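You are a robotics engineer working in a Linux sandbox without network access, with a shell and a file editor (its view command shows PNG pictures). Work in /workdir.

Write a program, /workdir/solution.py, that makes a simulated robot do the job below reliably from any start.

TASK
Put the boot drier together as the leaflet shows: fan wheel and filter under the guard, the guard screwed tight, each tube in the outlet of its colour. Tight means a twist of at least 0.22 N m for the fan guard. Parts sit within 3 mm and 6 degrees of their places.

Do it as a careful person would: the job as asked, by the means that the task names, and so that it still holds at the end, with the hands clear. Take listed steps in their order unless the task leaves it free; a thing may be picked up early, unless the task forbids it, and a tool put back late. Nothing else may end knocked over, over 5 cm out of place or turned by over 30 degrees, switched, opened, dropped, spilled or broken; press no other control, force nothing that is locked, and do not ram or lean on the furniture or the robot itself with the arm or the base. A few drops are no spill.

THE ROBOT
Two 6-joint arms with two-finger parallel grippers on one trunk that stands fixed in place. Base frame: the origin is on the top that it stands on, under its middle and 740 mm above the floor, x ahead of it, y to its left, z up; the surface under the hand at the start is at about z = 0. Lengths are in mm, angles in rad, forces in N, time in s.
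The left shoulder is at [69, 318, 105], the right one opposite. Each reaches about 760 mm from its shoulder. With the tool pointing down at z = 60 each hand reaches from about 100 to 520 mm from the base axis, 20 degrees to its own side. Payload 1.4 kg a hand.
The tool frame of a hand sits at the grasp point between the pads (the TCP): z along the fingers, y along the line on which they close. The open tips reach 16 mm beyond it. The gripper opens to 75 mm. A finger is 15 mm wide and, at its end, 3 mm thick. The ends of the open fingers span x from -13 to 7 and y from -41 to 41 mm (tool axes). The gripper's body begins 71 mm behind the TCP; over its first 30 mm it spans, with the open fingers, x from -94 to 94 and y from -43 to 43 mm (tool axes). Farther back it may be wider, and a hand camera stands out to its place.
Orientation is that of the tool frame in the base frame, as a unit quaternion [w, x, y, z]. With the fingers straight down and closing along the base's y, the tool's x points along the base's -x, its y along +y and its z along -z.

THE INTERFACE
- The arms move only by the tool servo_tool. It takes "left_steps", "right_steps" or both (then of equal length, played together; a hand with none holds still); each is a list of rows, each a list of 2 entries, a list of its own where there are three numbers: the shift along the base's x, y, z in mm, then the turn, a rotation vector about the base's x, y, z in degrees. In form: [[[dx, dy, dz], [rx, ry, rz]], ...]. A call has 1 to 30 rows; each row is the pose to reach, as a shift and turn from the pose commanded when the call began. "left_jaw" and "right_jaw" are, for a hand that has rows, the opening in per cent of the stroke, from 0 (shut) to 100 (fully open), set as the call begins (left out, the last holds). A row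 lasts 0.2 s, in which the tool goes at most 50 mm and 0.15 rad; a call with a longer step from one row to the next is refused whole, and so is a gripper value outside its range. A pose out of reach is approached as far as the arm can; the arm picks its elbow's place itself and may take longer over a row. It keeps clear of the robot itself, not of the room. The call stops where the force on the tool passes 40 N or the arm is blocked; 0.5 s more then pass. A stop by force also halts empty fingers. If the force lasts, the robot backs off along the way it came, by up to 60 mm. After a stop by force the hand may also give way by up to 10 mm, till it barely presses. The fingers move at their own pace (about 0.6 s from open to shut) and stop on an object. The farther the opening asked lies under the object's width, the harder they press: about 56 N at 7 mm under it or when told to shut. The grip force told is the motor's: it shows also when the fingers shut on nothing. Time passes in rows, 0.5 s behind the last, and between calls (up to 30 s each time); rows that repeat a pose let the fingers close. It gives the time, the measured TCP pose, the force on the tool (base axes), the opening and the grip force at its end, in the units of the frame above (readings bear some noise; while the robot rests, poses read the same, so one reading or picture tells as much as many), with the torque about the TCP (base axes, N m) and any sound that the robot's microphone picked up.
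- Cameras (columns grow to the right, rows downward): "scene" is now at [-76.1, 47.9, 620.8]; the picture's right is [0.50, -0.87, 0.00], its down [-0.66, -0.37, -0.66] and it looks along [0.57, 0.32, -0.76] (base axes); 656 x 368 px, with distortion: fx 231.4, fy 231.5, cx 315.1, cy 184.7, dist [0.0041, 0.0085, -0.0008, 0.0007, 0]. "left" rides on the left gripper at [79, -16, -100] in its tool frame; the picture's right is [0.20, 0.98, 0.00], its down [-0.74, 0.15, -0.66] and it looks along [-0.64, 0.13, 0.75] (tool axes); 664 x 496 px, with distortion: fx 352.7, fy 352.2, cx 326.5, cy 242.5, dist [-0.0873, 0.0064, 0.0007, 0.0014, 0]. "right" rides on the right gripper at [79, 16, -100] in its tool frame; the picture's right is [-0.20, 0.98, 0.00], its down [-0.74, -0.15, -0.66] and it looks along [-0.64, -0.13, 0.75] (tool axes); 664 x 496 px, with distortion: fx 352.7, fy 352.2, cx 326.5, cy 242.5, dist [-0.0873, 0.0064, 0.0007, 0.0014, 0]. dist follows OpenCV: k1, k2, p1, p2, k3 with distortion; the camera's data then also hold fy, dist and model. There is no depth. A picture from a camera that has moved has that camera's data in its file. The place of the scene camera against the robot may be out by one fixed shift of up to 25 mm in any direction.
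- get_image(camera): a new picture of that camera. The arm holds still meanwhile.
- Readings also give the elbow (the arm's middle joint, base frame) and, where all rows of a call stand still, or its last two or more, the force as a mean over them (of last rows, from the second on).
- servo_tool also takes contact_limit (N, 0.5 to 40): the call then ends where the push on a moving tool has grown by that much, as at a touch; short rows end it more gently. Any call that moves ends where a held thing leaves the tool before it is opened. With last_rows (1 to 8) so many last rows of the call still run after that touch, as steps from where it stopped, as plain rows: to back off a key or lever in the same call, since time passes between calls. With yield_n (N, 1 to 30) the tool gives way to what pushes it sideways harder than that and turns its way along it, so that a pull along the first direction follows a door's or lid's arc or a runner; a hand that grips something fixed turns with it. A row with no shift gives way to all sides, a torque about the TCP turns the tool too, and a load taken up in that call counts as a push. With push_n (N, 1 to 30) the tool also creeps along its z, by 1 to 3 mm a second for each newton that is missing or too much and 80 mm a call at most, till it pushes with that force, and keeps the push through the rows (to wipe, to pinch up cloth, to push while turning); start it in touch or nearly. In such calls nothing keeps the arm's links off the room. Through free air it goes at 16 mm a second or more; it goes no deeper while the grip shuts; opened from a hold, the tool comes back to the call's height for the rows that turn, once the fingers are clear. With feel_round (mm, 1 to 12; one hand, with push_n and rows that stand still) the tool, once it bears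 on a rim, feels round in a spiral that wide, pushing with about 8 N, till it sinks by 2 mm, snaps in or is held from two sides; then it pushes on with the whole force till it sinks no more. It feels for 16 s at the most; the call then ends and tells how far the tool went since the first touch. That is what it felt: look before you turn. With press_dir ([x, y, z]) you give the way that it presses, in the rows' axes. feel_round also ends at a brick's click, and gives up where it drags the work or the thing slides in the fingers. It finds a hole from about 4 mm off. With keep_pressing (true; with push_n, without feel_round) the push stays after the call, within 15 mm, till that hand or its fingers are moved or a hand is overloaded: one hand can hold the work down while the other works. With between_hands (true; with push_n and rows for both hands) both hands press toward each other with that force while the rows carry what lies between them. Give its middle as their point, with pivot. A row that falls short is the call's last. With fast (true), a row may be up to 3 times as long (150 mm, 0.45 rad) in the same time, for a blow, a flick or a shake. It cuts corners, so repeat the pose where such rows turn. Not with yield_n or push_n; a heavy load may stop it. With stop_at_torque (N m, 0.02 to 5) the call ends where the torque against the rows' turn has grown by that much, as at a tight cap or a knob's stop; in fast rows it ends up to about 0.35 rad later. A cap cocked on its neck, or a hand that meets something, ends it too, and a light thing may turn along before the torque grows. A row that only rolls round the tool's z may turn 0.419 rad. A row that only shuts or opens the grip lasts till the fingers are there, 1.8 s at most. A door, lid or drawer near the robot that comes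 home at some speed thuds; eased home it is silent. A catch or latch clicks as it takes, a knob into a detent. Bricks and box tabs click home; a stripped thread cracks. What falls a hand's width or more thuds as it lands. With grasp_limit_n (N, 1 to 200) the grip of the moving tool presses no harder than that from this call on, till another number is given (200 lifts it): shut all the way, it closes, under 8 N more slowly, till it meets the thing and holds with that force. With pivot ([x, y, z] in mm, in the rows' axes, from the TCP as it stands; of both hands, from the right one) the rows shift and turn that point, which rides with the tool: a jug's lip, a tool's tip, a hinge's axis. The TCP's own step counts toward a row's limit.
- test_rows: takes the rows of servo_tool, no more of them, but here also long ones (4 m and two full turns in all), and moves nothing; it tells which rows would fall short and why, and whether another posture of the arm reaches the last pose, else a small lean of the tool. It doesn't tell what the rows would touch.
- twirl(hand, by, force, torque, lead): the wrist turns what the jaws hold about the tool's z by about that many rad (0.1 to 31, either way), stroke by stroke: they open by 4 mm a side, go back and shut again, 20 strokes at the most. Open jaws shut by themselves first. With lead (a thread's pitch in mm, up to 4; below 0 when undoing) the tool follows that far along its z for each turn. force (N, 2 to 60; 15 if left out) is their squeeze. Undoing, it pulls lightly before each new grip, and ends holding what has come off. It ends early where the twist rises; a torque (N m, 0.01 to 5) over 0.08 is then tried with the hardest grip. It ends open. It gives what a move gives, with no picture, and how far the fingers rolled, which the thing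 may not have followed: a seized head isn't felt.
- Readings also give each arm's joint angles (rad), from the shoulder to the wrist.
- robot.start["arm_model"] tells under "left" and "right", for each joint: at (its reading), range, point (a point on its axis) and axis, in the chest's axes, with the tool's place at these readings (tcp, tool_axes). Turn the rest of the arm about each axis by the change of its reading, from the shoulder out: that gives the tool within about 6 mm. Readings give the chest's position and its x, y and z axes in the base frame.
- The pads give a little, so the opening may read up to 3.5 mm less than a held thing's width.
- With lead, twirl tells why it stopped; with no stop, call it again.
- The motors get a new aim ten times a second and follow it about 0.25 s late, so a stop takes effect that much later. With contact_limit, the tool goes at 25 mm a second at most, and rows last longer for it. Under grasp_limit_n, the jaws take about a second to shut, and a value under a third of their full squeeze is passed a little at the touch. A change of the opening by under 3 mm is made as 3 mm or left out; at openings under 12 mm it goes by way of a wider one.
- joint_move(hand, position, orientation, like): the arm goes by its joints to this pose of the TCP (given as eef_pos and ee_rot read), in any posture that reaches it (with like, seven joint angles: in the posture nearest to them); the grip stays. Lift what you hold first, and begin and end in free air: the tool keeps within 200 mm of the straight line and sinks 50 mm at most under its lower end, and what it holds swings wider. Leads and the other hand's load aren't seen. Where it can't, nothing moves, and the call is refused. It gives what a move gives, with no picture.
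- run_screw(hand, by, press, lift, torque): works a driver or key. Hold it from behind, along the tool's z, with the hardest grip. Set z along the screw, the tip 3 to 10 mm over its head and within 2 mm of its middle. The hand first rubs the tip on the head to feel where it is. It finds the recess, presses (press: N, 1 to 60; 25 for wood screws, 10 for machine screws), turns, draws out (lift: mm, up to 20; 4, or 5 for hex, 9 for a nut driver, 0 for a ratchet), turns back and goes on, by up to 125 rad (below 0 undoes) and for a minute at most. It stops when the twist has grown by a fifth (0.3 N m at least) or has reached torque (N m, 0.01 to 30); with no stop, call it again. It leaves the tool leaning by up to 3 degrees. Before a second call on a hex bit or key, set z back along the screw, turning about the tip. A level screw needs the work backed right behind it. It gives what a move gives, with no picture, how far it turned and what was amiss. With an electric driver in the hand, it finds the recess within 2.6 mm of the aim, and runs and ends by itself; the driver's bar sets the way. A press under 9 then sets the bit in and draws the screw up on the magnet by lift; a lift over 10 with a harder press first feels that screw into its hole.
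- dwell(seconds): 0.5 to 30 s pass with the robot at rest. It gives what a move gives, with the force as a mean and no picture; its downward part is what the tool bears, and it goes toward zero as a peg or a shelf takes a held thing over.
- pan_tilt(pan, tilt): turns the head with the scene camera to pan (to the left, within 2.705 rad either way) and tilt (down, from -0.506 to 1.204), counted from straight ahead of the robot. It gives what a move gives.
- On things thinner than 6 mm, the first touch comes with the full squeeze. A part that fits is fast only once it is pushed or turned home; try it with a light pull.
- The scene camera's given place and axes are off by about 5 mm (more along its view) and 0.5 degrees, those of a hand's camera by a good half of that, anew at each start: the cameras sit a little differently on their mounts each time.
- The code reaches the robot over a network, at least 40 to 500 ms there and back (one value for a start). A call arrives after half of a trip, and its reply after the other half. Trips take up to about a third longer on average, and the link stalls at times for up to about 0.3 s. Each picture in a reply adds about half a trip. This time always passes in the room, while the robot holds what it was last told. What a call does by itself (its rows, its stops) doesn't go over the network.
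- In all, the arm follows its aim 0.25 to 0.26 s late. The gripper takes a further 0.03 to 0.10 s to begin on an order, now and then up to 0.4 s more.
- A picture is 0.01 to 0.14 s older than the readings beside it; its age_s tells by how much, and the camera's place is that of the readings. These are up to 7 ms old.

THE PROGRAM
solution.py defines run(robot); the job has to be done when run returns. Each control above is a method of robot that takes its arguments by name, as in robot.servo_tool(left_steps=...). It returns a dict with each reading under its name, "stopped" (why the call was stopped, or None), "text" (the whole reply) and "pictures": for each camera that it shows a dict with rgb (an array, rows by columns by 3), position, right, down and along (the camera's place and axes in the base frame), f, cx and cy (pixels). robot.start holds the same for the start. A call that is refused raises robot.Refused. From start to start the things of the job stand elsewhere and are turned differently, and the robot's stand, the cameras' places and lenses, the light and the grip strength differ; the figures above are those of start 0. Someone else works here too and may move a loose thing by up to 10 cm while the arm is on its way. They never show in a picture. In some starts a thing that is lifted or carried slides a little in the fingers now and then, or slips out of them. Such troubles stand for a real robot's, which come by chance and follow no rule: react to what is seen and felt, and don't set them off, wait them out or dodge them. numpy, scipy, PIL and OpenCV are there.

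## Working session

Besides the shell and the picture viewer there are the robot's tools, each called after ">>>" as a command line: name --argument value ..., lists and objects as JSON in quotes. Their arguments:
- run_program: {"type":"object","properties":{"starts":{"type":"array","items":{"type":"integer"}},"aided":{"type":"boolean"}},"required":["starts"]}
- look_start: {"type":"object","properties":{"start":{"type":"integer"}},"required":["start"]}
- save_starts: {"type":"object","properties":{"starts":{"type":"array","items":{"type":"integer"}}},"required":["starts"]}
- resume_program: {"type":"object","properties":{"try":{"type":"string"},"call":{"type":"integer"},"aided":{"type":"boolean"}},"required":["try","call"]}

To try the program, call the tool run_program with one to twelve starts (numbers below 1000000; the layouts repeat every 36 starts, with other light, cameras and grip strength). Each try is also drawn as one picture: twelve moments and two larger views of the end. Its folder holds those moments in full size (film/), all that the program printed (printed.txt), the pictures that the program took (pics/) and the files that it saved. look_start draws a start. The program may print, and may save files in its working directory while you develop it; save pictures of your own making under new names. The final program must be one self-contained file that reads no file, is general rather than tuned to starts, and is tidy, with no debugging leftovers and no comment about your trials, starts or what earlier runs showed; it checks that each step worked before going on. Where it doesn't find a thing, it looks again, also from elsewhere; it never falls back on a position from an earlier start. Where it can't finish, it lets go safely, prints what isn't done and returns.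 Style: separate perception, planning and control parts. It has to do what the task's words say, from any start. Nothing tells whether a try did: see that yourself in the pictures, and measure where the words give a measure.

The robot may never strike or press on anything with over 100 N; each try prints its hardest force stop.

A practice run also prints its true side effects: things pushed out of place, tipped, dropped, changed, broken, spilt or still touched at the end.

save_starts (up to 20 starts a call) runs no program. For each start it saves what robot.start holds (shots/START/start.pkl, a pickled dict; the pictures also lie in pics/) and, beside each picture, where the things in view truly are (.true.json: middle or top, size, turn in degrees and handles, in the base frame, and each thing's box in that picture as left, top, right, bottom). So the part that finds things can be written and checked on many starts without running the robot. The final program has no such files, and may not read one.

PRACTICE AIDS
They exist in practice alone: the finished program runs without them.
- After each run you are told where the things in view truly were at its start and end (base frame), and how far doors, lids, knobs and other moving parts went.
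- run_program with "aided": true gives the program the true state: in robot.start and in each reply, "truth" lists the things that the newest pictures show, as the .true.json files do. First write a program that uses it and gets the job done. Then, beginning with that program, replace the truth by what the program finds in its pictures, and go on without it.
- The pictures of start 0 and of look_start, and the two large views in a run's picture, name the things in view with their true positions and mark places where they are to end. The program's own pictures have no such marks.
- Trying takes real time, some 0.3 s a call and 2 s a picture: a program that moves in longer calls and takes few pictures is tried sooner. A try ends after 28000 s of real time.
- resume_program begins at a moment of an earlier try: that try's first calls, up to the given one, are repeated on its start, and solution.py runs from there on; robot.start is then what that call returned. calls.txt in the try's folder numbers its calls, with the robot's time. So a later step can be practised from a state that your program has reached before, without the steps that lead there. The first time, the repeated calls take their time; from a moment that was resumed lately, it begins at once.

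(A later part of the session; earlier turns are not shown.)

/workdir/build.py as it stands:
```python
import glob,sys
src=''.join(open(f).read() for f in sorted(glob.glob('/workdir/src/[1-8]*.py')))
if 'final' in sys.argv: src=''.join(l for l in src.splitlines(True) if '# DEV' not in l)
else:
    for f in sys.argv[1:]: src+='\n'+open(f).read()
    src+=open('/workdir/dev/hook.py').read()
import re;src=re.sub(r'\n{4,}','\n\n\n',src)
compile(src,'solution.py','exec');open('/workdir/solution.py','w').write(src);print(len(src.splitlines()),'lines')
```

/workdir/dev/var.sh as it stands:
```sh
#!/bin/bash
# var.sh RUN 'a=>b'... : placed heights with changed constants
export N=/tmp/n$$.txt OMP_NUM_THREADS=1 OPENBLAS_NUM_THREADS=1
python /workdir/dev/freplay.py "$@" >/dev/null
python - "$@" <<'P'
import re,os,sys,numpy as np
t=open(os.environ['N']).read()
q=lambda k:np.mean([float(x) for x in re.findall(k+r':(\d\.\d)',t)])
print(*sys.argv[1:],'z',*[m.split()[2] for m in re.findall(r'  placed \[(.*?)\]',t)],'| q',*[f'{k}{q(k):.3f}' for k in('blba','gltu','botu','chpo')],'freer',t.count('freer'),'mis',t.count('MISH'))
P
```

```bash
cd /workdir; cat src/50_plan.py src/60_control.py; nproc
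```

```text
# ======================================================================================
# Planning
# ======================================================================================


class Seat:
    """Where a part belongs on its host.

    free, mouth and home are heights of the part's foot: clear of the host, where it can get
    stuck on a rim, and once it is in. cant is the lean with which it finds the mouth best
    (below 0 for a part that goes over the rim), and play how far the host gives way sideways.
    """

    def __init__(self, kind, host, at, free, mouth, home, cant, play=0.0):
        self.kind, self.host, self.at = kind, host, at
        self.part, self.misses, self.wound = None, 0, 0.0
        self.free, self.mouth, self.home, self.cant, self.play = free, mouth, home, cant, play

    def frame(self, height):
        return self.host.frame @ pose(at=(*self.at, height))

    def offset(self, point):
        """Where a point is from the foot's home."""
        return local(self.frame(self.home), point)

    def holds(self, part):
        """Whether the part is in the seat; a guard may still be up on its thread."""
        offset, slack = self.offset(part.foot), 4.5 if part.kind is GUARD else 3.0
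        return length(offset[:2]) < 2.5 and offset[2] < slack and lean(part.frame) < 4.5 * DEG


class Grasp:
    """How a part is taken; in_part is the tool's pose in the part's frame."""

    def __init__(self, part, in_part, width, cost):
        self.part, self.in_part, self.width, self.cost = part, in_part, width, cost

    @property
    def tool(self):
        return self.part.frame @ self.in_part


class Entry:
    """How a load goes into its seat.

    It lands canted and short of the middle, with its low edge in the mouth, and is drawn along
    way, so that the rim centres it. Then it is set upright.
    """

    HOVER = 9.0

    def __init__(self, seat, load, rotation, way, cant):
        self.seat, self.load, self.rotation, self.way, self.cant = seat, load, rotation, way, cant
        self.lead = -4.5 if cant else 0.0

    def tool(self, along, height, canted):
        frame = self.seat.frame(height)
        axis = unit(frame[:3, 2] + np.tan(self.cant * canted) * self.way)
        return self.load.tool_for(frame[:3, 3] + along * self.way, axis, self.rotation)

    def above(self, gap):
        return self.tool(self.lead, self.seat.free + gap, 1)

    def sweep(self):
        """The rows from above the seat into its mouth, as (tool pose, force)."""
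        free, mouth, play, side = self.seat.free, self.seat.mouth, self.seat.play, bool(self.cant)
        return self._rows((self.lead, free + 4, 1, 0, 0), [
            (3 + int(free - mouth) // 3, (self.lead, mouth, 1, 0, 2.0)),
            (7, (play, mouth, 1, side, 2.0)),
            (4, (play, mouth, 1, 3 * side, 2.0)),
            (5, (play, mouth - 2, 0, 2 * side, 2.5)),
            (3, (0, mouth - 3, 0, 0, 3))])

    def press(self, height, force):
        """The rows that press the load home from a height and ease off again."""
        home = self.seat.home
        return self._rows((0, height, 0, 0, 3), [
            (1 + int(abs(height - home)) // 3, (0, home, 0, 0, 3)), (3, (0, home, 0, 0, force)),
            (2, (0, home, 0, 0, force)), (3, (0, home, 0, 0, 1))])

    def _rows(self, start, legs):
        """A state holds along, height, canted, and the force along the way and downward."""
        states = [start]
        for count, state in legs:
            states += list(np.linspace(states[-1], state, count + 1)[1:])
        return [(self.tool(along, height, canted), ahead * self.way - down * UP)
                for along, height, canted, ahead, down in states[1:]]


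def hold_at(height, tilt, depth):
    """The tool's pose in a part's frame that takes it at a height, depth beyond the TCP."""
    return pose(tool_rotation(0, tilt * DEG), UP * height) @ pose(at=-depth * UP)


def opening_for(width):
    return min(width + 18.0, 75.0)


def backed_off(tool, by):
    return shifted(tool, by * unit(UP - 2 * tool[:3, 2]))


def free_lift(part):
    """How far a part has to rise to come free."""
    return 24.0 if part.carrier else 15.0


class Planner:
    """Postures, routes and grasps for one arm that keep clear of all that is known.

    spots are places on the table to put things down; troubles are postures that led to a mishap.
    """

    JOINT_MARGIN, LEAST_ELBOW, EASY_ELBOW = 0.05, 0.62, 0.9
    BULK_MARGIN, ROUTE_CLEARANCE = 3.0, 14.0

    def __init__(self, world, hand):
        self.world, self.hand, self.arm = world, hand, world.arms[hand]
        self.spots, self.troubles = [], []

    def allowed(self, q):
        return q is not None and q[2] > self.LEAST_ELBOW and self._room(q).min() > self.JOINT_MARGIN

    def _room(self, q):
        """How far each joint is from its limits, both as it reads and as it truly is."""
        low, high = np.sort([q, q + self.arm.offsets], axis=0)
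        return np.minimum(low - JOINT_LOW, JOINT_HIGH - high)

    def posture(self, tool):
        """The joint readings for a true tool pose, or None if the arm cannot take it."""
        q = self.arm.joints(tool)
        return q if self.allowed(q) else None

    def posture_near(self, tool):
        """Like posture, but with the hand leant about its TCP as far as the arm needs that."""
        across = compass(bearing(self.hand, tool[:3, 3]) - np.pi / 2)
        for degrees in sorted(range(-21, 70, 3), key=abs):
            q = self.posture(nudged(tool, np.r_[0, 0, 0, degrees * DEG * across]))
            if q is not None:
                return q
        return None

    def strain(self, q):
        """How awkward a posture is."""
        if not self.allowed(q):
            return np.inf
        return (0.3 * abs(q[5]) + 0.3 * abs(q[4]) + 3 * np.maximum(0.25 - self._room(q), 0).sum()
                + 20 * max(self.EASY_ELBOW - q[2], 0) ** 2 + 3 * max(-0.4 - q[1], 0)
                + sum(max(1 - 3 * length(q - bad), 0) for bad in self.troubles))

    def clearance(self, q, width, load=None, ignoring=()):
        """The least distance of the arm and its load from the room, up to 30 mm."""
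        tool = self.arm.tool(q)
        pieces = hand_pieces(tool, width, self.arm.mount) + link_pieces(self.hand, q)[1:]
        clouds = [apply(frame, solid.cloud) for solid, frame in pieces]
        margins = [0.0 if solid in FINGERTIPS else self.BULK_MARGIN for solid, _ in pieces]
        if load:
            clouds.append(apply(tool @ load.in_tool, load.thing.kind.skin[::3]))
            margins.append(0.0)
        points, margins = np.vstack(clouds), np.repeat(margins, [len(cloud) for cloud in clouds])
        least = min(30.0, (points[:, 2] - margins).min(), 4 * self._own_clearance(q, width))
        solids, frames, doubts = zip(*self._obstacles(ignoring))
        middles = np.array([apply(frame, solid.middle) for solid, frame in zip(solids, frames)])
        gaps = cdist(middles, points) - np.array([[s.extent + d] for s, d in zip(solids, doubts)])
        for k in np.flatnonzero(gaps.min(1) < least + self.BULK_MARGIN):
            near = gaps[k] < 30 + self.BULK_MARGIN
            distances = solids[k].distance(local(frames[k], points[near]))
            least = min(least, (distances - margins[near]).min() - doubts[k])
        return least

    def _own_clearance(self, q, width):
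        """How far the hand is from where the robot would halt it in front of the arm's own foot."""
        pieces = hand_pieces(forward(self.hand, q), width, self.arm.told_mount)
        clouds = [apply(frame, solid.cloud) for solid, frame in pieces]
        margins = np.repeat([2.0 if solid is CAMERA_BODY else 12.0 for solid, _ in pieces],
                            [len(cloud) for cloud in clouds])
        own = link_pieces(self.hand, q)[:2] + [(PLATES[self.hand], pose())]
        return min((solid.distance(local(frame, np.vstack(clouds))) - margins).min()
                   for solid, frame in own)

    def _obstacles(self, ignoring):
        world, other = self.world, HANDS[1 - HANDS.index(self.hand)]
        for thing in [*world.things, *world.lost]:
            if thing not in ignoring:
                yield from ((solid, frame, world.doubt(thing)) for solid, frame in thing.pieces())
        yield from ((solid, frame, 20.0) for solid, frame in world.arm_pieces(other))
        yield from ((solid, pose(), 5.0) for solid in MOUNTINGS)

    def route(self, start, goal, width):
        """Postures that lead from start to goal, rising as far as needed, or None."""
        ends = [(forward(self.hand, q)[:3, 3], self.clearance(q, width, self.world.load))
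                for q in (start, goal)]
        top = max(end[2] for end, _ in ends)
        routes = [[start, goal]] + [
            [start, *(self._raised(q, top + rise, inward) for q in (start, goal)), goal]
            for inward in (0, 70, 150) for rise in (0, 25, 50, 80, 120, 170, 230)]
        for wanted in (self.ROUTE_CLEARANCE, 5.0):
            for route in routes:
                if all(self._passable(a, b, width, ends, wanted) for a, b in zip(route, route[1:])):
                    return route
        return None

    def _raised(self, q, height, inward):
        tool = forward(self.hand, q)
        for pull in range(inward, inward + 200, 10):
            shift = UP * (height - tool[2, 3]) - pull * compass(q[0])
            raised = solve_joints(self.hand, shifted(tool, shift))
            if raised is not None and raised[2] > min(q[2] - 0.02, self.EASY_ELBOW):
                raised[1] = max(raised[1], min(q[1], -0.4))
                return raised.clip(JOINT_LOW + self.JOINT_MARGIN, JOINT_HIGH - self.JOINT_MARGIN)
        return q

    def _passable(self, a, b, width, ends, wanted):
        """Whether a leg keeps the wanted clearance, or near the route's ends what those have."""
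        for share in spread(travel(self.hand, a, b), 12.0):
            q = a + share * (b - a)
            tcp = forward(self.hand, q)[:3, 3]
            needed = min(wanted, *(have - 1.5 + 0.12 * length(tcp - end) for end, have in ends))
            if self.clearance(q, width, self.world.load) < needed:
                return False
        return True

    def viewpoint(self, point, distance, swing, tilt, clearance):
        """A posture near the wished one from which the hand camera sees a point."""
        eye = self.arm.mount[:3, 3]
        options = itertools.product((0, 30, 60, 100, 150), range(-100, 101, 20),
                                    range(-20, 51, 10), (0, 28), (0, -45, 45))
        for farther, more_swing, more_tilt, lower, aside in sorted(
                options, key=lambda option: np.abs(option) @ (0.5, 1, 1, 1.5, 1.2)):
            sight = unit(np.array([14.0 + lower, aside, 18]) - eye)
            rot = tool_rotation(bearing(self.hand, point) + swing + more_swing * DEG,
                                tilt + more_tilt * DEG)
            q = self.posture(pose(rot, point - rot @ (eye + sight * (distance + farther))))
            if (q is not None and q[1] > -0.45 and q[2] > 0.8
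                    and self.clearance(q, 75.0, self.world.load) >= clearance):
                return q
        return None

    def grasp(self, part, seat):
        """The easiest way to take the part to the seat, or None."""
        kind, home, best = part.kind, seat.frame(seat.home), None
        holds = [(0.3 * rank + abs(tilt - 20) / 60, width, hold_at(height, tilt, depth))
                 for rank, (height, width, depth) in enumerate(kind.grips)
                 for tilt in range(kind.tilts[0], kind.tilts[1] + 1, 5)]
        for cost, width, hold in sorted(holds, key=lambda entry: entry[0]):
            limit = (best.cost if best else 50) - cost
            pick_cost, pick = self.easiest_spin(
                part.frame, hold, free_lift(part), opening_for(width), limit, [part])
            if pick is not None:
                place_cost, place = self.easiest_spin(
                    home, hold, seat.free + 12 - seat.home, width + 5, limit - pick_cost, [part])
                if place is not None:
                    total = cost + pick_cost + place_cost
                    best = Grasp(part, inverse(part.frame) @ pick, width, total)
        return best

    def regrasp(self, part, seat):
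        """For a part that lies badly: a grasp, and a better frame on the table to bring it to."""
        width, grasps = 2 * part.kind.radius, []
        for tilt, depth in itertools.product(range(-180, 180, 10), (6, 10.5)):
            cost, tool = self.easiest_spin(part.frame, hold_at(part.kind.waist, tilt, depth),
                                           free_lift(part), opening_for(width), 50, [part])
            if tool is not None:
                grasps.append(Grasp(part, inverse(part.frame) @ tool, width, cost + depth / 5))
        grasps.sort(key=lambda grasp: grasp.cost)
        for frame in self.resting_places(part) if grasps else ():
            if lean(frame) < lean(part.frame) - 0.5 or self.grasp(Thing(part.kind, frame), seat):
                for grasp in grasps:
                    if self.set_down(Load(part, inverse(grasp.in_part), width), frame) is not None:
                        return grasp, frame
        return None, None

    def entry(self, seat, load):
        """The easiest way to put the load into the seat, or None."""
        _, tool = self.easiest_spin(seat.frame(seat.home), inverse(load.in_tool),
                                    seat.free + 4 - seat.home, load.width + 5, 50, least=-3.0)
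        if tool is None:
            return None
        ahead = unit(np.cross(tool[:3, 1], UP))
        best, limit = None, np.inf
        ways = zip(np.roll((0, 180, 90, 270), -seat.misses), (0, 0.15, 0.5, 0.5))
        for share, (turn, cost) in itertools.product((1, 0.5, 0), ways):
            entry = Entry(seat, load, tool[:3, :3], rot_z(turn * DEG) @ ahead, seat.cant * share)
            ends = entry.above(entry.HOVER), entry.tool(seat.play + 3, seat.mouth - 3, 1)
            postures = [self.arm.joints(end) for end in ends]
            cost += 1.5 * (1 - share) + max(map(self.strain, postures))
            if cost < limit:
                cost += 0.4 * max(6 - self.clearance(postures[1], load.width), 0)
                if cost < limit:
                    best, limit = entry, cost
        return best

    def resting_places(self, part):
        """The frames in which the part can be left free on the table, the most upright first.

        A flat part may also be left leaning, since it then falls upright.
        """
        kind, others = part.kind, self.world.pieces([part])
        rests = kind.rests + (kind.props if kind.height < kind.radius else [])

        def room(spot):
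            return min(solid.distance(local(frame, spot + 5 * UP)) for solid, frame in others)

        free = sorted((spot for spot in self.spots if room(spot) > kind.extent + 12), key=room)
        for rest, spot in itertools.product(sorted(rests, key=lean), free[::-1]):
            for frame in turned(rest, range(0, 360, 30 if lying(rest) else 360)):
                yield shifted(frame, level(spot - Thing(kind, frame).middle))

    def set_down(self, load, frame):
        """The tool pose that sets the load down at a frame, or None."""
        return self.easiest_spin(frame, inverse(load.in_tool), 20, load.width + 10, 50,
                                 [load.thing], -3.0 if self.world.load else 0.0)[1]

    def turning_range(self, frame, hold):
        """How far a hold can be spun about a frame's z axis, back and ahead, with open fingers."""
        for least in (3.0, -1.0):
            ends = []
            for step in (-8 * DEG, 8 * DEG):
                angle = 0.0
                while abs(angle) < 2.2:
                    q = self.posture(frame @ pose(rot_z(angle + step)) @ hold)
                    if q is None or self._room(q)[5] < 0.12 or self.clearance(q, 75.0) < least:
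                        break
                    angle += step
                ends.append(angle)
            if ends[1] - ends[0] > 0.5:
                return ends
        return [-0.25, 0.25]

    def easiest_spin(self, frame, hold, rise, width, limit, ignoring=(), least=-0.5):
        """The cheapest tool pose that holds a round part at frame and can rise: (cost, pose)."""
        options = []
        for spin in range(0, 360, 10):
            tool = frame @ pose(rot_z(spin * DEG)) @ hold
            nearer = shifted(tool, -25 * compass(bearing(self.hand, tool[:3, 3])))
            rough = solve_joints(self.hand, nearer)
            if (rough is not None and self._room(rough).min() > -0.1
                    and 0.3 * abs(rough[5]) < limit + 0.05):
                low, high = (self.arm.joints(shifted(tool, UP * up)) for up in (0, rise))
                options.append((max(self.strain(low), self.strain(high)), tool, low))
        best = None
        for cost, tool, q in sorted(options, key=lambda option: option[0]):
            if cost >= limit:
                break
            clearance = self.clearance(q, width, ignoring=ignoring)
            cost += 0.15 * max(8 - clearance, 0)
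            if clearance > least and cost < limit and self._blinded(tool, ignoring):
                cost += 1
            if clearance > least and cost < limit:
                limit, best = cost, tool
        return limit, best

    def _blinded(self, tool, ignoring):
        """Whether a thing stands between the hand camera and the fingertips."""
        pieces = self.world.pieces(ignoring)
        return not unhidden(tool[None, :3, 3], (tool @ self.arm.mount)[:3, 3], pieces)[0]


def travel(hand, a, b):
    """About how far the hand's farthest-swinging point goes between two postures.

    A nearly straight elbow counts for more, since its haste would read as a force on the tool.
    """
    tools = [forward(hand, a + share * (b - a)) for share in np.linspace(0, 1, 4)]
    steps = [difference(*pair) for pair in zip(tools, tools[1:])]
    return max(sum(max(length(step[:3]), 250 * length(step[3:])) for step in steps),
               200 * abs(b[2] - a[2]) / min(a[2], b[2], 1) ** 3)


# ======================================================================================
# Control
# ======================================================================================


class Mishap(Exception):
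    """A step did not go as planned."""


def read_tool(reply, hand):
    w, x, y, z = reply[hand + "_ee_rot"]
    return pose(Rotation.from_quat([x, y, z, w]).as_matrix(), reply[hand + "_eef_pos"])


class Hand:
    """Moves one arm. read is the pose that it reports, aim the one that it was last sent to."""

    ROW_TRAVEL, MOST_ROWS = 32.0, 30
    STIFFNESS = np.array([80e3, 80e3, 80e3, 20e3, 15e3, 10e3])  # N mm / rad

    def __init__(self, robot, arm):
        self.robot, self.arm, self.name = robot, arm, arm.hand
        self._take(robot.start)
        self.aim = self.read

    def _take(self, reply):
        self.reply, self.read = reply, read_tool(reply, self.name)
        self.q = solve_joints(self.name, self.read)
        self.width = reply[self.name + "_width"]
        self.twist = reply[self.name + "_torque"][2]
        if reply["stopped"] or "out of reach" in reply["text"]:
            self.aim = self.read
        if reply["stopped"]:
            raise Mishap(reply["stopped"])

    @property
    def tool(self):
        """Where the tool truly is."""
        return self.arm.tool(self.q)

    @property
    def empty(self):
        """Whether the fingers have shut on nothing."""
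        return self.width < 5

    def aim_for(self, tool, force=(0, 0, 0), point=(0, 0, 0)):
        """The aim at which the soft joints hold a true tool pose and press at a point of it."""
        q = self.arm.joints(tool)
        if q is None:
            raise Mishap("a pose is out of reach")
        frames = np.array(link_frames(self.name, q)[:6])
        levers = np.cross(frames[range(6), :3, JOINT_AXES], apply(tool, point) - frames[:, :3, 3])
        pressing = q + levers @ force / self.STIFFNESS
        return forward(self.name, pressing.clip(JOINT_LOW + 0.01, JOINT_HIGH - 0.01))

    def servo(self, aims, width=None, **options):
        """Sends the arm through some poses, one a row."""
        steps = [difference(aim, self.aim) for aim in aims]
        options[self.name + "_steps"] = [[step[:3].tolist(), (step[3:] / DEG).tolist()]
                                         for step in steps]
        if width is not None:
            options[self.name + "_jaw"] = float(np.clip(width / 0.75, 0, 100))
        try:
            reply = self.robot.servo_tool(**options)
        except self.robot.Refused as refusal:
            raise Mishap(f"a move was refused: {refusal}") from None
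        self.aim = aims[-1]
        self._take(reply)

    def follow(self, route, width=None):
        """Goes through some postures in free air, easing in and out of each."""
        postures = []
        for a, b in zip(route, route[1:]):
            count = int(travel(self.name, a, b) / self.ROW_TRAVEL) + 3
            pace = np.minimum(np.minimum(np.arange(count), np.arange(count)[::-1]) * 0.4 + 0.3, 1)
            postures += [a + share * (b - a) for share in pace.cumsum() / pace.sum()]
        for chunk in np.array_split(postures, (len(postures) - 1) // self.MOST_ROWS + 1):
            self.servo([forward(self.name, q) for q in chunk], width)
        self.aim = nudged(self.aim, 0.3 * difference(self.read, self.aim))

    def steer(self, aim, pace, rest=0, **options):
        """Moves the aim along a straight line, by pace mm a row, and rests for some rows."""
        ends = [solve_joints(self.name, tool) for tool in (self.aim, aim)]
        if any(q is None for q in ends):
            raise Mishap("a pose is out of reach")
        count = min(int(travel(self.name, *ends) / pace) + 1, self.MOST_ROWS - rest)
        step = difference(aim, self.aim) / count
        aims = [nudged(self.aim, step * (k + 1)) for k in range(count)]
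        self.servo(aims + [aim] * rest, **options)

    def slide(self, tool, pace=15.0, **options):
        """Goes straight to a true tool pose."""
        self.steer(self.aim_for(tool), pace, **options)

    def settle(self, tool, within, point=(0, 0, 0)):
        """Goes to a true tool pose, till a point of the tool is within limits along its axes."""
        if length(apply(tool, point) - apply(self.tool, point)) > 3:
            self.slide(tool)
        gain, before = np.full(3, 0.7), np.zeros(3)
        for patience in (1, 1, 1.2, 1.6, 2):
            miss = apply(tool, point) - apply(self.tool, point)
            if (abs(miss @ tool[:3, :3]) < patience * np.array(within)).all():
                break
            gain, before = np.where(miss * before < 0, 0.7 * gain, gain), miss
            self.steer(shifted(self.aim, gain * miss), 6, rest=2)

    def bear(self, rows, point):
        """Goes through true tool poses, pressing at a point of the tool with the force of each."""
        self.servo([self.aim_for(tool, force, point) for tool, force in rows])

    def stir(self, radius):
        """Spirals out to a radius and back, level."""
        radii = np.r_[np.linspace(1.2, radius, 24), np.linspace(radius, 0, 7)[1:]]
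        self.servo([shifted(self.aim, r * compass(k * np.pi / 3.5)) for k, r in enumerate(radii)])

    def come_to_rest(self):
        for _ in range(4):
            before = self.read
            self._take(self.robot.dwell(seconds=0.7))
            if length(difference(self.read, before)[:3]) < 2:
                break

    def relax(self):
        """Stops pressing on whatever the hand touches."""
        self.steer(self.read, 6)

    def open(self, width):
        self.servo([self.aim], width)

    def shut(self, force):
        self.servo([self.aim], 0.0, grasp_limit_n=force)


2
```

```bash
cd /workdir; python build.py; time (for V in 65.5 65.0 64.3; do for R in 029_start1009 029_start1012; do dev/var.sh $R "27.0)), 65.5=>27.0)), $V" & done; wait; done)
```

```text
2574 lines
029_start1009 27.0)), 65.5=>27.0)), 65.5 z -0.4 0.9 1.4 1.5 1.4 1.9 2.5 2. 2.7 0. 0.9 0.1 -0.7 | q blba1.878 gltu1.676 botu1.690 chpo1.749 freer 1 mis 0
029_start1012 27.0)), 65.5=>27.0)), 65.5 z -0.4 0.8 1.4 0.8 1.7 1.5 2. 1.8 1.5 1.1 -0.3 0.7 0.4 | q blba1.873 gltu1.665 botu1.693 chpo1.674 freer 0 mis 0
029_start1012 27.0)), 65.5=>27.0)), 65.0 z -0.7 0.5 1.2 0.5 1.5 1.1 1.6 1.4 1.1 0.9 -0.2 0.6 0.5 | q blba1.948 gltu1.674 botu1.691 chpo1.665 freer 0 mis 0
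029_start1009 27.0)), 65.5=>27.0)), 65.0 z -0.6 0.7 1.2 1.4 1. 1.6 1.9 1.5 2. 0.2 0.8 0.2 -0.7 | q blba1.973 gltu1.672 botu1.685 chpo1.741 freer 1 mis 0
029_start1009 27.0)), 65.5=>27.0)), 64.3 z -0.9 0.5 0.9 1. 0.8 1.2 1.7 1.1 1.7 0.3 1. 0.2 -0.8 | q blba2.046 gltu1.672 botu1.680 chpo1.743 freer 0 mis 0
029_start1012 27.0)), 65.5=>27.0)), 64.3 z -1. 0.2 0.9 0.4 1.1 0.8 1.2 1. 0.9 1. -0.1 0.5 0.5 | q blba2.047 gltu1.674 botu1.696 chpo1.668 freer 0 mis 0
real	2m19.800s
user	4m25.673s
sys	0m5.206s
```

```bash
cd /workdir; cat src/35_track.py src/40_world.py; cat dev/freplay.py
```

```text
# ======================================================================================
# Perception: fitting the models to a hand camera's picture
# ======================================================================================


def painted_pixels(view, camera, pieces, blockers):
    """The pixels at which the solids should show their colour."""
    eye, points = camera[:3, 3], []
    for solid, frame in pieces:
        facing = (solid.skin_normals * unit(local(frame, eye) - solid.skin)).sum(1) > 0.25
        points.append(apply(frame, solid.skin[facing & solid.painted]))
    points = np.vstack(points)
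    points = thinned(points[view.shows(view.project(points, camera))], 90)
    return view.project(points[unhidden(points, eye, blockers)], camera)


def thinned(rows, most):
    if len(rows) <= most:
        return rows
    return rows[np.sort(np.random.default_rng(0).choice(len(rows), most, replace=False))]


def colour_groups(thing):
    """The solids of a thing that are sought together, as lists of pieces."""
    pieces = thing.pieces()
    if thing.kind is BASE:
        return [[piece] for piece in pieces if piece[0].colour in HUES]
    return [pieces]


class Fit:
    """Fits a camera's pose and the poses of some things to one picture.

    The unknowns are six steps for the camera and six for each thing; prior is their covariance.
    seen lists the things that show where the fit puts them, and support tells how well.
    """

    EDGE_CONTRAST = 0.035

    def __init__(self, view, things, prior, others=()):
        self.view, self.things, self.prior, self.others = view, things, prior, list(others)
        self.pull = np.zeros(len(prior))
        self.information = np.zeros_like(prior)
        self.quality = {}
        self.seen = self._run()
        self.support = sum(self.quality[thing][0] for thing in self.seen)

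    @property
    def steps(self):
        return (self.prior @ self.pull).reshape(-1, 6)

    @property
    def camera(self):
        return nudged(self.view.frame, self.steps[0])

    def frame(self, thing):
        return nudged(thing.frame, self.steps[1 + self.things.index(thing)])

    def blockers(self, without=None):
        return self.others + [piece for thing in self.things if thing is not without
                              for piece in thing.pieces(self.frame(thing))]

    def _run(self):
        things = list(self.things)
        sightings = [sighting for thing in things for sighting in self._sightings(thing)]
        for _ in range(3):
            self.pull[:] = 0
            rough = [s for s in sightings if s[0] in things]
            for softness in (40, 16, 8, 4):
                self._solve([self._sighting_rows(*s[:3], softness) for s in rough])
            for reach in (6, 5, 4, 3, 2, 2):
                self._solve([self._edge_rows(thing, reach) for thing in things])
            self.quality.update({thing: self._quality(thing) for thing in things})
            good = [thing for thing in things if self.certainty(thing) >= 1]
            if len(good) == len(things):
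                return good
            things = good
        self.pull[:], self.information[:] = 0, 0
        return []

    def certainty(self, thing):
        """1 or more if the thing shows well enough; dark things lose contour on the dark deck."""
        edges, colour = self.quality[thing]
        if thing.kind.colour == "dark":
            return min(edges / 0.4, colour / 0.4)
        return edges / (0.85 - min(colour, 0.3))

    def _slopes(self, thing, points, normals):
        """How far the points move along their picture normals with each unknown."""
        camera, index = self.camera, 6 + 6 * self.things.index(thing)
        slope = self.view.slopes(points, normals, camera)
        rows = np.zeros((len(points), len(self.prior)))
        rows[:, :6] = -np.c_[slope, np.cross(points - camera[:3, 3], slope)]
        rows[:, index:index + 6] = np.c_[slope, np.cross(points - self.frame(thing)[:3, 3], slope)]
        return rows

    def _sightings(self, thing):
        """Where the thing shows roughly, as (thing, point on it, pixel)."""
        if thing.kind is WHEEL:
            spins = [thing.frame @ pose(rot_z(angle * DEG)) for angle in range(0, 60, 10)]
            thing.frame = max(spins, key=lambda frame: self._slide(thing, thing.pieces(frame))[0])
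        slides = [self._slide(thing, pieces) for pieces in colour_groups(thing)]
        return [(thing, local(thing.frame, point), pixel)
                for merit, point, pixel in slides if merit]

    def _slide(self, thing, pieces):
        """Slides an outline over the picture: (merit, its middle, pixel where that fits best)."""
        view, blockers = self.view, self.blockers(without=thing) + pieces
        outline = Outline(view, view.frame, pieces, blockers)
        inner = painted_pixels(view, view.frame, pieces, blockers)
        if outline.share < 0.3 or len(inner) < 5:
            return 0.0, None, None
        point = outline.points.mean(0)
        slopes = self._slopes(thing, np.array([point, point]), np.eye(2))
        doubt = slopes @ self.prior @ slopes.T + np.eye(2)
        reach = np.clip(3.2 * np.sqrt(np.diag(doubt)), 3, 90)
        xs, ys = (np.arange(-r, r + 0.1, max(1.0, r / 30)) for r in reach)
        shifts = np.stack(np.meshgrid(xs, ys), -1).reshape(-1, 1, 2)
        edge = thinned(np.c_[outline.pixels, outline.normals], 120)
        colour = sample(view.likeness(pieces[0][0].colour), inner + shifts).mean(1)
        merit = (view.edginess(edge[:, :2] + shifts, edge[:, 2:]).mean(1) + colour
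                 - 0.015 * (shifts @ np.linalg.inv(doubt) * shifts).sum((1, 2)))
        best = merit.argmax()
        return merit[best] * (colour[best] > 0.3), point, view.project(point) + shifts[best, 0]

    def _sighting_rows(self, thing, point, pixel, softness):
        point = apply(self.frame(thing), point)
        miss = pixel - self.view.project(point, self.camera)
        weight = 1 / (1 + (miss @ miss) / softness ** 2) / 2.0 ** 2
        return self._slopes(thing, np.array([point, point]), np.eye(2)), miss, np.full(2, weight)

    def _edge_rows(self, thing, reach):
        outline = Outline(self.view, self.camera, thing.pieces(self.frame(thing)), self.blockers())
        count = len(outline.points)
        if count < 8:
            return np.zeros((0, len(self.prior))), np.zeros(0), np.zeros(0)
        miss, contrast = self.view.edges_near(outline.pixels, outline.normals, reach)
        worth = min(1.0, (80 if thing.kind is BASE else 30) / count) / 0.6 ** 2
        weight = worth * ramp(contrast - self.EDGE_CONTRAST, 0.04) / (1 + (3 * miss / reach) ** 2)
        return self._slopes(thing, outline.points, outline.normals), miss, weight

    def _solve(self, blocks):
        self.information[:] = 0
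        drive = np.zeros(len(self.prior))
        for rows, miss, weight in blocks:
            self.information += rows.T @ (rows * weight[:, None])
            drive += rows.T @ (weight * miss)
        self.pull = np.linalg.solve(self.information @ self.prior + np.eye(len(drive)),
                                    drive + self.information @ self.steps.ravel())

    def _quality(self, thing):
        """The shares of the thing's contour and of its colour that the picture shows."""
        view, camera, blockers = self.view, self.camera, self.blockers()
        pieces = thing.pieces(self.frame(thing))
        outline = Outline(view, camera, pieces, blockers)
        if len(outline.points) < 12:
            return np.zeros(2)
        miss, contrast = view.edges_near(outline.pixels, outline.normals, 2.5)
        edges = np.mean((abs(miss) < 1.2) & (contrast > self.EDGE_CONTRAST))
        colours = []
        for solid, frame in pieces if thing.kind is BASE else pieces[:1]:
            inner = painted_pixels(view, camera, [(solid, frame)], blockers) if solid.colour else []
            if len(inner) >= 3:
                colours.append(sample(view.likeness(solid.colour), inner[None]).mean())
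        return np.array([edges, np.mean(colours or [0])])


class LoadFit(Fit):
    """Fits a thing that is known to be in the fingers, where deep shade may hide its colour."""

    def certainty(self, thing):
        return max(super().certainty(thing), self.quality[thing][0] / 0.55)


class Belief:
    """One covariance over the errors of the arms, of the scene camera and of the things."""

    def __init__(self):
        self.slots, self.covariance = {}, np.zeros((0, 0))

    def enter(self, item, prior, source=None, slopes=None):
        """Starts an item afresh; with slopes, it also shares the errors of source."""
        if item not in self.slots:
            self.slots[item] = len(self.covariance) + np.arange(len(prior))
            self.covariance = np.pad(self.covariance, (0, len(prior)))
        slot, mapping = self.slots[item], np.eye(len(self.covariance))
        mapping[slot] = 0
        if source is not None:
            mapping[np.ix_(slot, self.slots[source])] = slopes
        self.covariance = mapping @ self.covariance @ mapping.T
        self.covariance[np.ix_(slot, slot)] += prior

    def loosen(self, things, spreads):
        """Allows for the things having moved, as one body, about the first one."""
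        slopes = np.zeros((len(self.covariance), 6))
        for thing in things:
            slopes[self.slots[thing]] = carried_along(thing.foot - things[0].foot) * spreads
        self.covariance += slopes @ slopes.T

    def update(self, view, arm, q, things, others, wary):
        """Corrects everything by a hand camera's picture; returns the things seen in it.

        If wary, a picture that is far from what was expected is left out, and None returned.
        """
        self._forget_leftover(arm, q)
        view.frame = arm.camera(q)
        mapping = np.zeros((6 + 6 * len(things), len(self.covariance)))
        mapping[:6, self.slots[arm]] = arm.slopes(q, arm.mount)
        for k, thing in enumerate(things):
            mapping[6 + 6 * k:12 + 6 * k, self.slots[thing]] = np.eye(6)
        fit = Fit(view, things, mapping @ self.covariance @ mapping.T, others)
        if any(edges < 0.7 for edges, _ in fit.quality.values()):
            wider, slot = self.covariance.copy(), self.slots[arm][arm.LEFTOVER]
            wider[slot, slot] += (4 * arm.SPREAD[arm.LEFTOVER]) ** 2
            freer = Fit(view, things, mapping @ wider @ mapping.T, others)
            better = freer.support > fit.support + 0.2
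            if better or not fit.seen: note("    freer", wary, fit.support, freer.support)  # DEV
            if wary and (better or not fit.seen):
                return None
            if better:
                fit, self.covariance = freer, wider
        shared = self.covariance @ mapping.T
        gain = np.linalg.solve(fit.information @ fit.prior + np.eye(len(mapping)), fit.information)
        self.covariance -= shared @ (gain + gain.T) / 2 @ shared.T
        steps = shared @ fit.pull
        for item, slot in self.slots.items():
            item.nudge(steps[slot])
        view.frame = arm.camera(q)
        view.fit = fit  # DEV
        return fit.seen

    def _forget_leftover(self, arm, q):
        kept = np.exp(-length(q - arm.last_posture) / 1.0 - 0.03)
        slot, arm.last_posture = self.slots[arm][arm.LEFTOVER], q
        arm.errors[arm.LEFTOVER] *= kept
        self.covariance[slot] *= kept
        self.covariance[:, slot] *= kept
        self.covariance[slot, slot] += (1 - kept ** 2) * arm.SPREAD[arm.LEFTOVER] ** 2


def independent(spreads):
    """The covariance of errors that have nothing in common."""
    return np.diag(np.square(spreads))


def carried_along(lever):
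    """How a point at this lever follows the small steps of the body that it is on."""
    slopes = np.eye(6)
    slopes[:3, 3:] = np.cross(np.eye(3), lever).T
    return slopes


def find_camera_mount(views, told_mount, width):
    """Where a hand camera truly sits on its gripper, from the fingertips in its pictures."""
    pieces = finger_pieces(FINGERTIPS, pose(), width)

    def contour(mount):
        outline = Outline(views[0], mount, pieces, [])
        keep = outline.points[:, 2] > -14
        return outline.points[keep], outline.pixels[keep], outline.normals[keep]

    points, _, normals = contour(told_mount)
    shifts = np.array(list(itertools.product(np.arange(-8, 8.1, 0.6), repeat=3)))
    pixels = views[0].project(points - shifts[:, None], told_mount)
    merit = sum(view.edginess(pixels, normals).mean(1) for view in views)
    mount = shifted(told_mount, shifts[merit.argmax()])
    for reach in (4, 3, 3, 2, 2):
        points, pixels, normals = contour(mount)
        slopes = np.tile(-views[0].slopes(points, normals, mount), (len(views), 1))
        miss, contrast = np.hstack([view.edges_near(pixels, normals, reach) for view in views])
        weight = (contrast > 0.1) / (1 + (4 * miss / reach) ** 2)
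        information = slopes.T @ (slopes * weight[:, None]) + 0.05 * np.eye(3)
        mount = shifted(mount, np.linalg.solve(information, slopes.T @ (weight * miss)))
    return mount


# ======================================================================================
# Perception: what is known about the room
# ======================================================================================


class HeadError:
    """How far the scene camera is off its told pose."""

    def __init__(self):
        self.step = np.zeros(6)

    @staticmethod
    def prior():
        return independent(np.repeat([14.0, 0.7 * DEG], 3))

    def nudge(self, step):
        self.step += step


class Load:
    """A thing in the hand; in_tool is its pose in the tool's frame."""

    def __init__(self, thing, in_tool, width):
        self.thing, self.in_tool, self.as_taken, self.width = thing, in_tool, in_tool, width
        self.measured = True

    @property
    def foot(self):
        return self.in_tool[:3, 3]

    def tool_for(self, foot, axis, rotation):
        """The tool pose nearest to a rotation that gives the load this foot and axis."""
        rot = turn_between(rotation @ self.in_tool[:3, 2], axis) @ rotation
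        return pose(rot, foot - rot @ self.foot)


class World:
    """The things and the arms, as the pictures so far have shown them."""

    WANTED = (BASE, LEAFLET, TUBE_BOARD, NOZZLE_HOLDER, WHEEL, FILTER, POT, POT, GUARD)
    ON_CARRIER = np.array([0.7, 0.7, 0.3, 1.2 * DEG, 1.2 * DEG, 0])
    LOOSE = np.array([3, 3, 0.5, 1.5 * DEG, 1.5 * DEG, 6 * DEG])
    ASKEW = np.array([8, 8, 8, 15 * DEG, 15 * DEG, 15 * DEG])
    SIGHT = 430.0

    def __init__(self, arms, postures):
        self.arms, self.postures = arms, postures
        self.things, self.load = [], None
        self.seen_closely, self.missed, self.lost = set(), set(), set()
        self.head, self.belief = HeadError(), Belief()
        for item in (self.head, *arms.values()):
            self.belief.enter(item, item.prior())

    def all_of(self, kind):
        return [thing for thing in self.things if thing.kind is kind]
< truncated lines 332-359 >
...ef scene_view(self, picture):
        view = View(picture)
        view.frame = nudged(view.told, self.head.step)
        for solid, frame in self.arm_pieces("left") + self.arm_pieces("right"):
            view.cover(apply(frame, solid.corners), 3)
        for solid in MOUNTINGS:
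            view.cover(solid.corners, 6)
        view.balance(view.project(TABLE_POINTS))
        return view

    def hand_view(self, picture, hand, width):
        view, arm = View(picture, shaded=True), self.arms[hand]
        q = self.postures[hand] = solve_joints(hand, view.told @ inverse(arm.told_mount))
        view.frame = arm.camera(q)
        for solid, frame in gripper_pieces(arm.tool(q), width):
            view.cover(apply(frame, solid.corners), 4)
        view.balance(view.project(TABLE_POINTS))
        return view

    def survey(self, view):
        """Enters what a scene picture shows of the things that have not been found yet."""
        view.cover_things(self.things)
        for kind in self.unfound():
            rests, near, within = turned(pose()), np.zeros(2), 900
            if kind is not BASE:
                if not self.things:
                    return
                near, within = self.base.foot, 550
            if kind is LEAFLET:
                rests = turned(pose(self.base.frame[:3, :3]), range(-24, 25, 8))
            elif kind.grips:
                rests = [pose()]
            finds = Pattern(kind, RACKED.get(kind, ())).search(view, rests, near, within)
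            if finds and finds[0][0] > 0.42:
                thing = Thing(kind, finds[0][1])
                self._enter_from_scene(thing, view)
                for item, at in RACKED.get(kind, ()):
                    self.enter_on(Thing(item, thing.frame @ pose(at=at), thing), self.ON_CARRIER)
                view.cover_things(self.family(thing))

    def _enter_from_scene(self, thing, view):
        camera, pixel = view.frame, view.project(thing.middle)
        slopes = np.diag([0, 0, 0, 0, 0, 1.0])
        for k, step in enumerate(1e-3 * np.eye(6)):
            slopes[:3, k] = (view.on_level(pixel, thing.middle[2], nudged(camera, step))
                             - view.on_level(pixel, thing.middle[2]))[0] / 1e-3
        self.things.append(thing)
        own = 8.0 if thing.kind is LEAFLET else 5.0
        self.belief.enter(thing, independent([own, own, 0.1, 0, 0, 3 * DEG]), self.head, slopes)

    def resurvey(self, view, carrier):
        """Follows the base or a rack, with all that is on it, to where a scene picture shows it."""
        family = self.family(carrier)
        pattern = Pattern(carrier.kind,
                          [(part.kind, local(carrier.frame, part.foot)) for part in family[1:]])
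        rests = turned(pose(carrier.frame[:3, :3]), range(-40, 41, 10))
        for merit, frame in pattern.search(view, rests, carrier.foot, 160)[:1]:
            note("  resurvey", merit, pattern.merit(view, carrier.frame[None])[0], frame[:3, 3] - carrier.foot)  # DEV
            if merit > pattern.merit(view, carrier.frame[None])[0] + 0.2:
                move = frame @ inverse(carrier.frame)
                for thing in family:
                    thing.frame = move @ thing.frame
        self.jolt(carrier, 8.0)

    def enter_on(self, thing, spreads):
        """Enters a thing that sits on its carrier and so shares the errors of that."""
        if thing not in self.things:
            self.things.append(thing)
        self.belief.enter(thing, independent(spreads), thing.carrier,
                          carried_along(thing.foot - thing.carrier.foot))

    def enter_loose(self, thing):
        self.lost.discard(thing)
        self.things.append(thing)
        self.belief.enter(thing, independent(self.LOOSE))

    def jolt(self, thing, shift):
        """Allows for the thing having slid on the table, with its carrier and its cargo."""
        self.belief.loosen(self.family(thing.root), np.array([shift, shift, 0, 0, 0, shift / 150]))

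    def observe(self, view, hand, wary=False):
        """Corrects the arm and the things by a hand camera's picture, as Belief.update does."""
        arm, q = self.arms[hand], self.postures[hand]
        others = self.load.thing.pieces(arm.tool(q) @ self.load.in_tool) if self.load else []
        blockers = others + self.pieces()
        expected = []
        for thing in self.things:
            if (thing.kind.tracked and length(thing.middle - view.frame[:3, 3]) < self.SIGHT
                    and Outline(view, view.frame, thing.pieces(), blockers).share
                    > (0.08 if thing.kind is BASE else 0.3)):
                expected.append(thing)
            else:
                others += thing.pieces()
        for wheel in self.all_of(WHEEL):
            if wheel in expected:
                self.belief.loosen([wheel], np.r_[0, 0, 0, 5 * DEG * abs(wheel.axis)])
        seen = self.belief.update(view, arm, q, expected, others, wary)
        if seen is not None:
            self.missed = set(expected) - set(seen)
            self.seen_closely.update(seen, (thing.carrier for thing in seen if thing.carrier))
        return seen

    def measure_load(self, view, hand):
        """Finds how the load sits in the fingers; False if the picture does not show it there."""
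        load, tool = self.load, self.arms[hand].tool(self.postures[hand])
        thing, best = load.thing, 0.0
        for slack in (1, 4, 10):
            thing.frame = tool @ load.as_taken
            spreads = np.array([0.4 * slack, 0.5, 0.4 * slack, 1 * DEG, 2 * DEG * slack, 1 * DEG])
            slopes = (carried_along(thing.foot - apply(tool, 8 * UP))
                      @ np.kron(np.eye(2), tool[:3, :3]) * spreads)
            slopes = np.c_[slopes, np.kron(np.diag([1.5, 5 * DEG]), thing.axis[:, None])]
            fit = LoadFit(view, [thing], np.pad(slopes @ slopes.T, (6, 0)))
            if fit.support > best + 0.05:
                best, load.in_tool = fit.support, inverse(tool) @ fit.frame(thing)
                if slack > 1:
                    load.as_taken = load.in_tool
            note("    slack", slack, fit.quality[thing].round(2).tolist())  # DEV
            if best > 0.9:
                break
        return best > 0

    def take_out(self, part):
        if part in self.things:
            self.things.remove(part)
        part.carrier = None

    def forget(self, part):
        """Gives up a part's place; the arm still keeps away from there till it is found."""
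        self.take_out(part)
        self.seen_closely.discard(part)
        self.lost.add(part)

    def _supports(self):
        return [thing for thing in self.things if thing.kind is BASE or thing.kind in RACKED]

    def level_under(self, point):
        """The height of the table, deck or rack under a point."""
        slabs = [thing.pieces()[0] for thing in self._supports()]
        return max((slab.corners[:, 2].max() for slab, frame in slabs
                    if slab.distance(local(frame, (*point[:2], 5))) < 0), default=0.0)

    def _without_decoys(self, view, kind):
        """A copy of the view with all covered that is known and may pass for a part of the kind."""
        view = copy.copy(view)
        view.covered = view.covered.copy()
        view.cover_things(thing for thing in self.things if thing not in self._supports())
        for solid, frame in self.base.pieces():
            if solid.colour == kind.colour:
                view.cover(apply(frame, solid.corners), 2)
        return view

    def sightings(self, view, kind, spot, reach):
        """The parts of a kind that a picture may show within reach of a spot, likeliest first."""
        view = self._without_decoys(view, kind)
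        pattern, finds = Pattern(kind), []
        areas = [(self.level_under(thing.foot), thing.foot, thing.kind.radius)
                 for thing in self._supports()] + [(0.0, spot, reach)]
        places = [*itertools.product(kind.rests, areas), *itertools.product(kind.props, areas[:1])]
        for rest, (floor, near, within) in places:
            rests = turned(shifted(rest, floor * UP), range(0, 360, 10 if lying(rest) else 360))
            for merit, frame in pattern.search(view, rests, near, within):
                guess = Thing(kind, frame)
                away = length((guess.middle - spot)[:2])
                if merit > 0.3 and away < reach and self.level_under(guess.middle) == floor:
                    self.perch(guess, unit(view.frame[:3, 3] - guess.middle))
                    outline = Outline(view, view.frame, guess.pieces(), guess.pieces())
                    if outline.share > 0.3:
                        merit += view.edginess(outline.pixels[None], outline.normals).mean()
                    finds.append((merit - away / 1500 - lean(frame) / 50, guess))
        note("    sightings", *(f"{m:.2f}{g.middle.round()}" for m, g in sorted(finds, key=lambda find: -find[0])[:5]))  # DEV
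        return [guess for _, guess in sorted(finds, key=lambda find: -find[0])]

    def seek(self, view, part, spot):
        """Enters a forgotten part again if a hand camera's picture shows it near a spot."""
        others, fits = self.pieces(), []
        for guess in [part] + self.sightings(view, part.kind, spot, 150)[:7]:
            for spreads, handicap in ((self.LOOSE, 0.0), (self.ASKEW, 0.12)):
                trial = Thing(part.kind, guess.frame)
                fit = Fit(view, [trial], np.pad(independent(spreads), (6, 0)), others)
                (edges, colour), trial.frame = fit.quality[trial], fit.frame(trial)
                if edges - handicap > 0.55 and colour > 0.4 and self._depth_in_drier(trial) < 3:
                    fits.append((edges - handicap + colour / 2 - lean(trial.frame) / 30, trial))
                note("    guess", guess.foot, guess.axis, round(edges, 2), round(colour, 2), trial.middle, lean(trial.frame) / DEG, self._depth_in_drier(trial))  # DEV
        best = max(fits, key=lambda entry: entry[0])[1] if fits else None
        if best is None or length((best.middle - spot)[:2]) > 50:
            return False
        part.frame = best.frame
        self.enter_loose(part)
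        return True

    def perch(self, part, way):
        """Shifts a guessed part along a way till it lies on the drier instead of in it."""
        while self._depth_in_drier(part) > 1.5:
            part.frame = shifted(part.frame, 3 * way)

    def _depth_in_drier(self, part):
        return overlap(part.pieces(), [piece for thing in self.family(self.base)
                                       for piece in thing.pieces()])


def overlap(pieces, others):
    """How deep two sets of solids reach into each other."""
    depth = 0.0
    for pair in itertools.product(pieces, others):
        for (solid, frame), (other, other_frame) in (pair, pair[::-1]):
            between = inverse(frame) @ other_frame
            if length(apply(between, other.middle) - solid.middle) < solid.extent + other.extent:
                depth = max(depth, -solid.distance(apply(between, other.skin)).min())
    return depth


def squared_up(in_tool):
    """A round thing's pose in the tool's frame once the pads have shut on it."""
    axis, foot = in_tool[:3, 2], in_tool[:3, 3]
    return pose(turn_between(axis, unit(axis * [1, 0, 1])) @ in_tool[:3, :3], foot * [1, 0, 1])


TABLE_POINTS = np.array(list(itertools.product(range(0, 620, 12), range(-520, 520, 12), [0.0])))


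"""freplay.py RUN [pic numbers to draw] [notes]: re-runs the current dev build on the pictures of a try that has no log (needs shots/START/start.pkl)."""
import sys,glob,pickle,cv2,json,numpy as np
d=glob.glob(f'/workdir/runs/{sys.argv[1]}*')[0];args=sys.argv[2:]
want=[int(a) for a in args if a.isdigit()]
import os
SRC=open('/workdir/solution.py').read()
for a in args:
    if '=>' in a: x,y=a.split('=>');assert x in SRC,x;SRC=SRC.replace(x,y)
exec(compile(SRC,'solution.py','exec'));_KEEP=True
st=d.split('start')[-1]
c=glob.glob(f'/workdir/runs/*_start{st}/log.pkl')
START=dict(pickle.load(open(c[0],'rb'))[0][2]) if c else pickle.load(open(f'/workdir/shots/{st}/start.pkl','rb'))
num=lambda f:int(f.split('/')[-1].split('_')[0])
P=sorted(glob.glob(d+'/pics/*.png'),key=num)
def pic(f): return dict(json.load(open(f[:-4]+'.json')),rgb=cv2.imread(f)[...,::-1].copy())
START['pictures']={f.split('_')[-1][:-4]:pic(f) for f in P[:3]};P=P[3:]
RIM=[int(a[4:]) for a in args if a.startswith('rim=')]
class Over(BaseException): pass
LAST=[0];SH=[]
class Fake:
    class Refused(Exception): pass
    start=START
    def __init__(s): s.w=74.9
    def rep(s,tool):
        h=_JOB.fitter.hand.name;x,y,z,w=Rotation.from_matrix(tool[:3,:3]).as_quat()
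        wound=max([q.wound for q in _JOB.filled]+[0])
        return {h+'_eef_pos':tool[:3,3].round(1),h+'_ee_rot':[w,x,y,z],h+'_width':s.w,h+'_torque':[0,0,.7*(wound>12.8)],'stopped':None,'text':''}
    def servo_tool(s,**kw):
        H=_JOB.fitter.hand;h=H.name;a,b=kw[h+'_steps'][-1]
        if h+'_jaw' in kw: s.w=kw[h+'_jaw']*.75 or GW[0]-1.0
        return s.rep(nudged(H.aim,np.r_[a,np.array(b)*DEG]))
    def dwell(s,**kw):
        H=_JOB.fitter.hand
        SH.extend((LAST[0],*x[1:]) for x in _SHOTS if LAST[0] in want);_SHOTS.clear()
        if not P or (want and num(P[0])>max(want)): raise Over
        if 'scene' in P[0]: return s.rep(H.read)
        return s.rep(View(pic(P[0])).told@inverse(H.arm.told_mount))
    def get_image(s,camera):
        f=P.pop(0);LAST[0]=num(f);H=_JOB.fitter.hand
        note('PIC',num(f),'off',difference(H.read,H.aim)[:3],'q',np.array2string(H.q,precision=2))
        if camera not in f: print('diverged',f);raise Over
        return {'pictures':{camera:pic(f)}}
GW=[0];_g=Fitter.grip
def g(s,grasp): GW[0]=grasp.width;return _g(s,grasp)
Fitter.grip=g
_d=Fitter.depth
Fitter.depth=lambda s,seat: 30 if LAST[0] in RIM else 0
_ob=World.observe
def ob(s,view,hand,wary=False):
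    again=wary and P and 'scene' not in P[0] and num(P[0])==LAST[0]+2 and length(np.array(pic(P[0])['position'])-view.told[:3,3])<10
    if again:
        s.belief._forget_leftover(s.arms[hand],s.postures[hand]);note('    (retaken)');return None
    return _ob(s,view,hand,False)
World.observe=ob
try: run(Fake())
except Over: pass
open(os.environ.get('N','/tmp/notes.txt'),'w').write('\n'.join(n for n in _NOTES if ' servo ' not in n and ' pic ' not in n)+'\n')
ims=[]
for n,v,pcs in SH:
    k=1.25;im=cv2.resize((255*(v.rgb/255.)**.65).astype(np.uint8),None,fx=k,fy=k,interpolation=cv2.INTER_CUBIC)
    for u in (Outline(v,v.frame,pcs,pcs).pixels+.5)*k-.5: cv2.circle(im,tuple(np.round(u*8).astype(int).tolist()),5,(255,0,255),-1,cv2.LINE_AA,3)
    im=im[::-1,::-1][100:,60:-60].copy();cv2.putText(im,str(n),(5,25),0,.8,(0,255,0),2);ims.append(im)
if ims:
    c=min(len(ims),2 if len(ims)<5 else 3)
    while len(ims)%c: ims.append(ims[0]*0)
    cv2.imwrite('/workdir/pics/a.png',np.vstack([np.hstack(ims[i:i+c]) for i in range(0,len(ims),c)])[...,::-1])
```

```bash
cd /workdir; time (for V in 63.7 63.0 62.3; do for R in 029_start1009 029_start1012; do dev/var.sh $R "27.0)), 65.5=>27.0)), $V" & done; wait; done)
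```

```text
029_start1012 27.0)), 65.5=>27.0)), 63.7 z -1.3 -0.1 0.6 -0.1 0.8 0.6 0.9 0.6 0.4 1. -0.1 0.5 0.6 | q blba2.025 gltu1.665 botu1.696 chpo1.659 freer 0 mis 0
029_start1009 27.0)), 65.5=>27.0)), 63.7 z -1.1 0.2 0.6 0.5 0.4 1. 1.2 0.9 1.2 0.3 1. 0.1 -0.8 | q blba2.010 gltu1.638 botu1.685 chpo1.730 freer 0 mis 0
029_start1009 27.0)), 65.5=>27.0)), 63.0 z -1.4 -0.2 0.3 0.3 0.2 0.6 0.9 0.4 0.8 0.3 0.8 0. -0.9 | q blba1.954 gltu1.655 botu1.678 chpo1.730 freer 0 mis 0
029_start1012 27.0)), 65.5=>27.0)), 63.0 z -1.5 -0.4 0.3 -0.2 0.7 0.3 0.5 0.6 0.3 0.8 -0. 0.4 0.5 | q blba1.962 gltu1.668 botu1.698 chpo1.659 freer 0 mis 0
029_start1009 27.0)), 65.5=>27.0)), 62.3 z -1.6 -0.5 -0. -0. 0. 0.3 0.7 0.1 0.7 0.4 | q blba1.831 gltu1.628 botu1.681 chpo1.733 freer 0 mis 1
029_start1012 27.0)), 65.5=>27.0)), 62.3 z -1.8 -0.8 0. -0.4 0.7 0.2 0.1 0.6 0.3 0.6 -0.1 0.3 0.5 | q blba1.860 gltu1.677 botu1.700 chpo1.653 freer 0 mis 0
real	2m17.029s
user	4m16.323s
sys	0m5.091s
```

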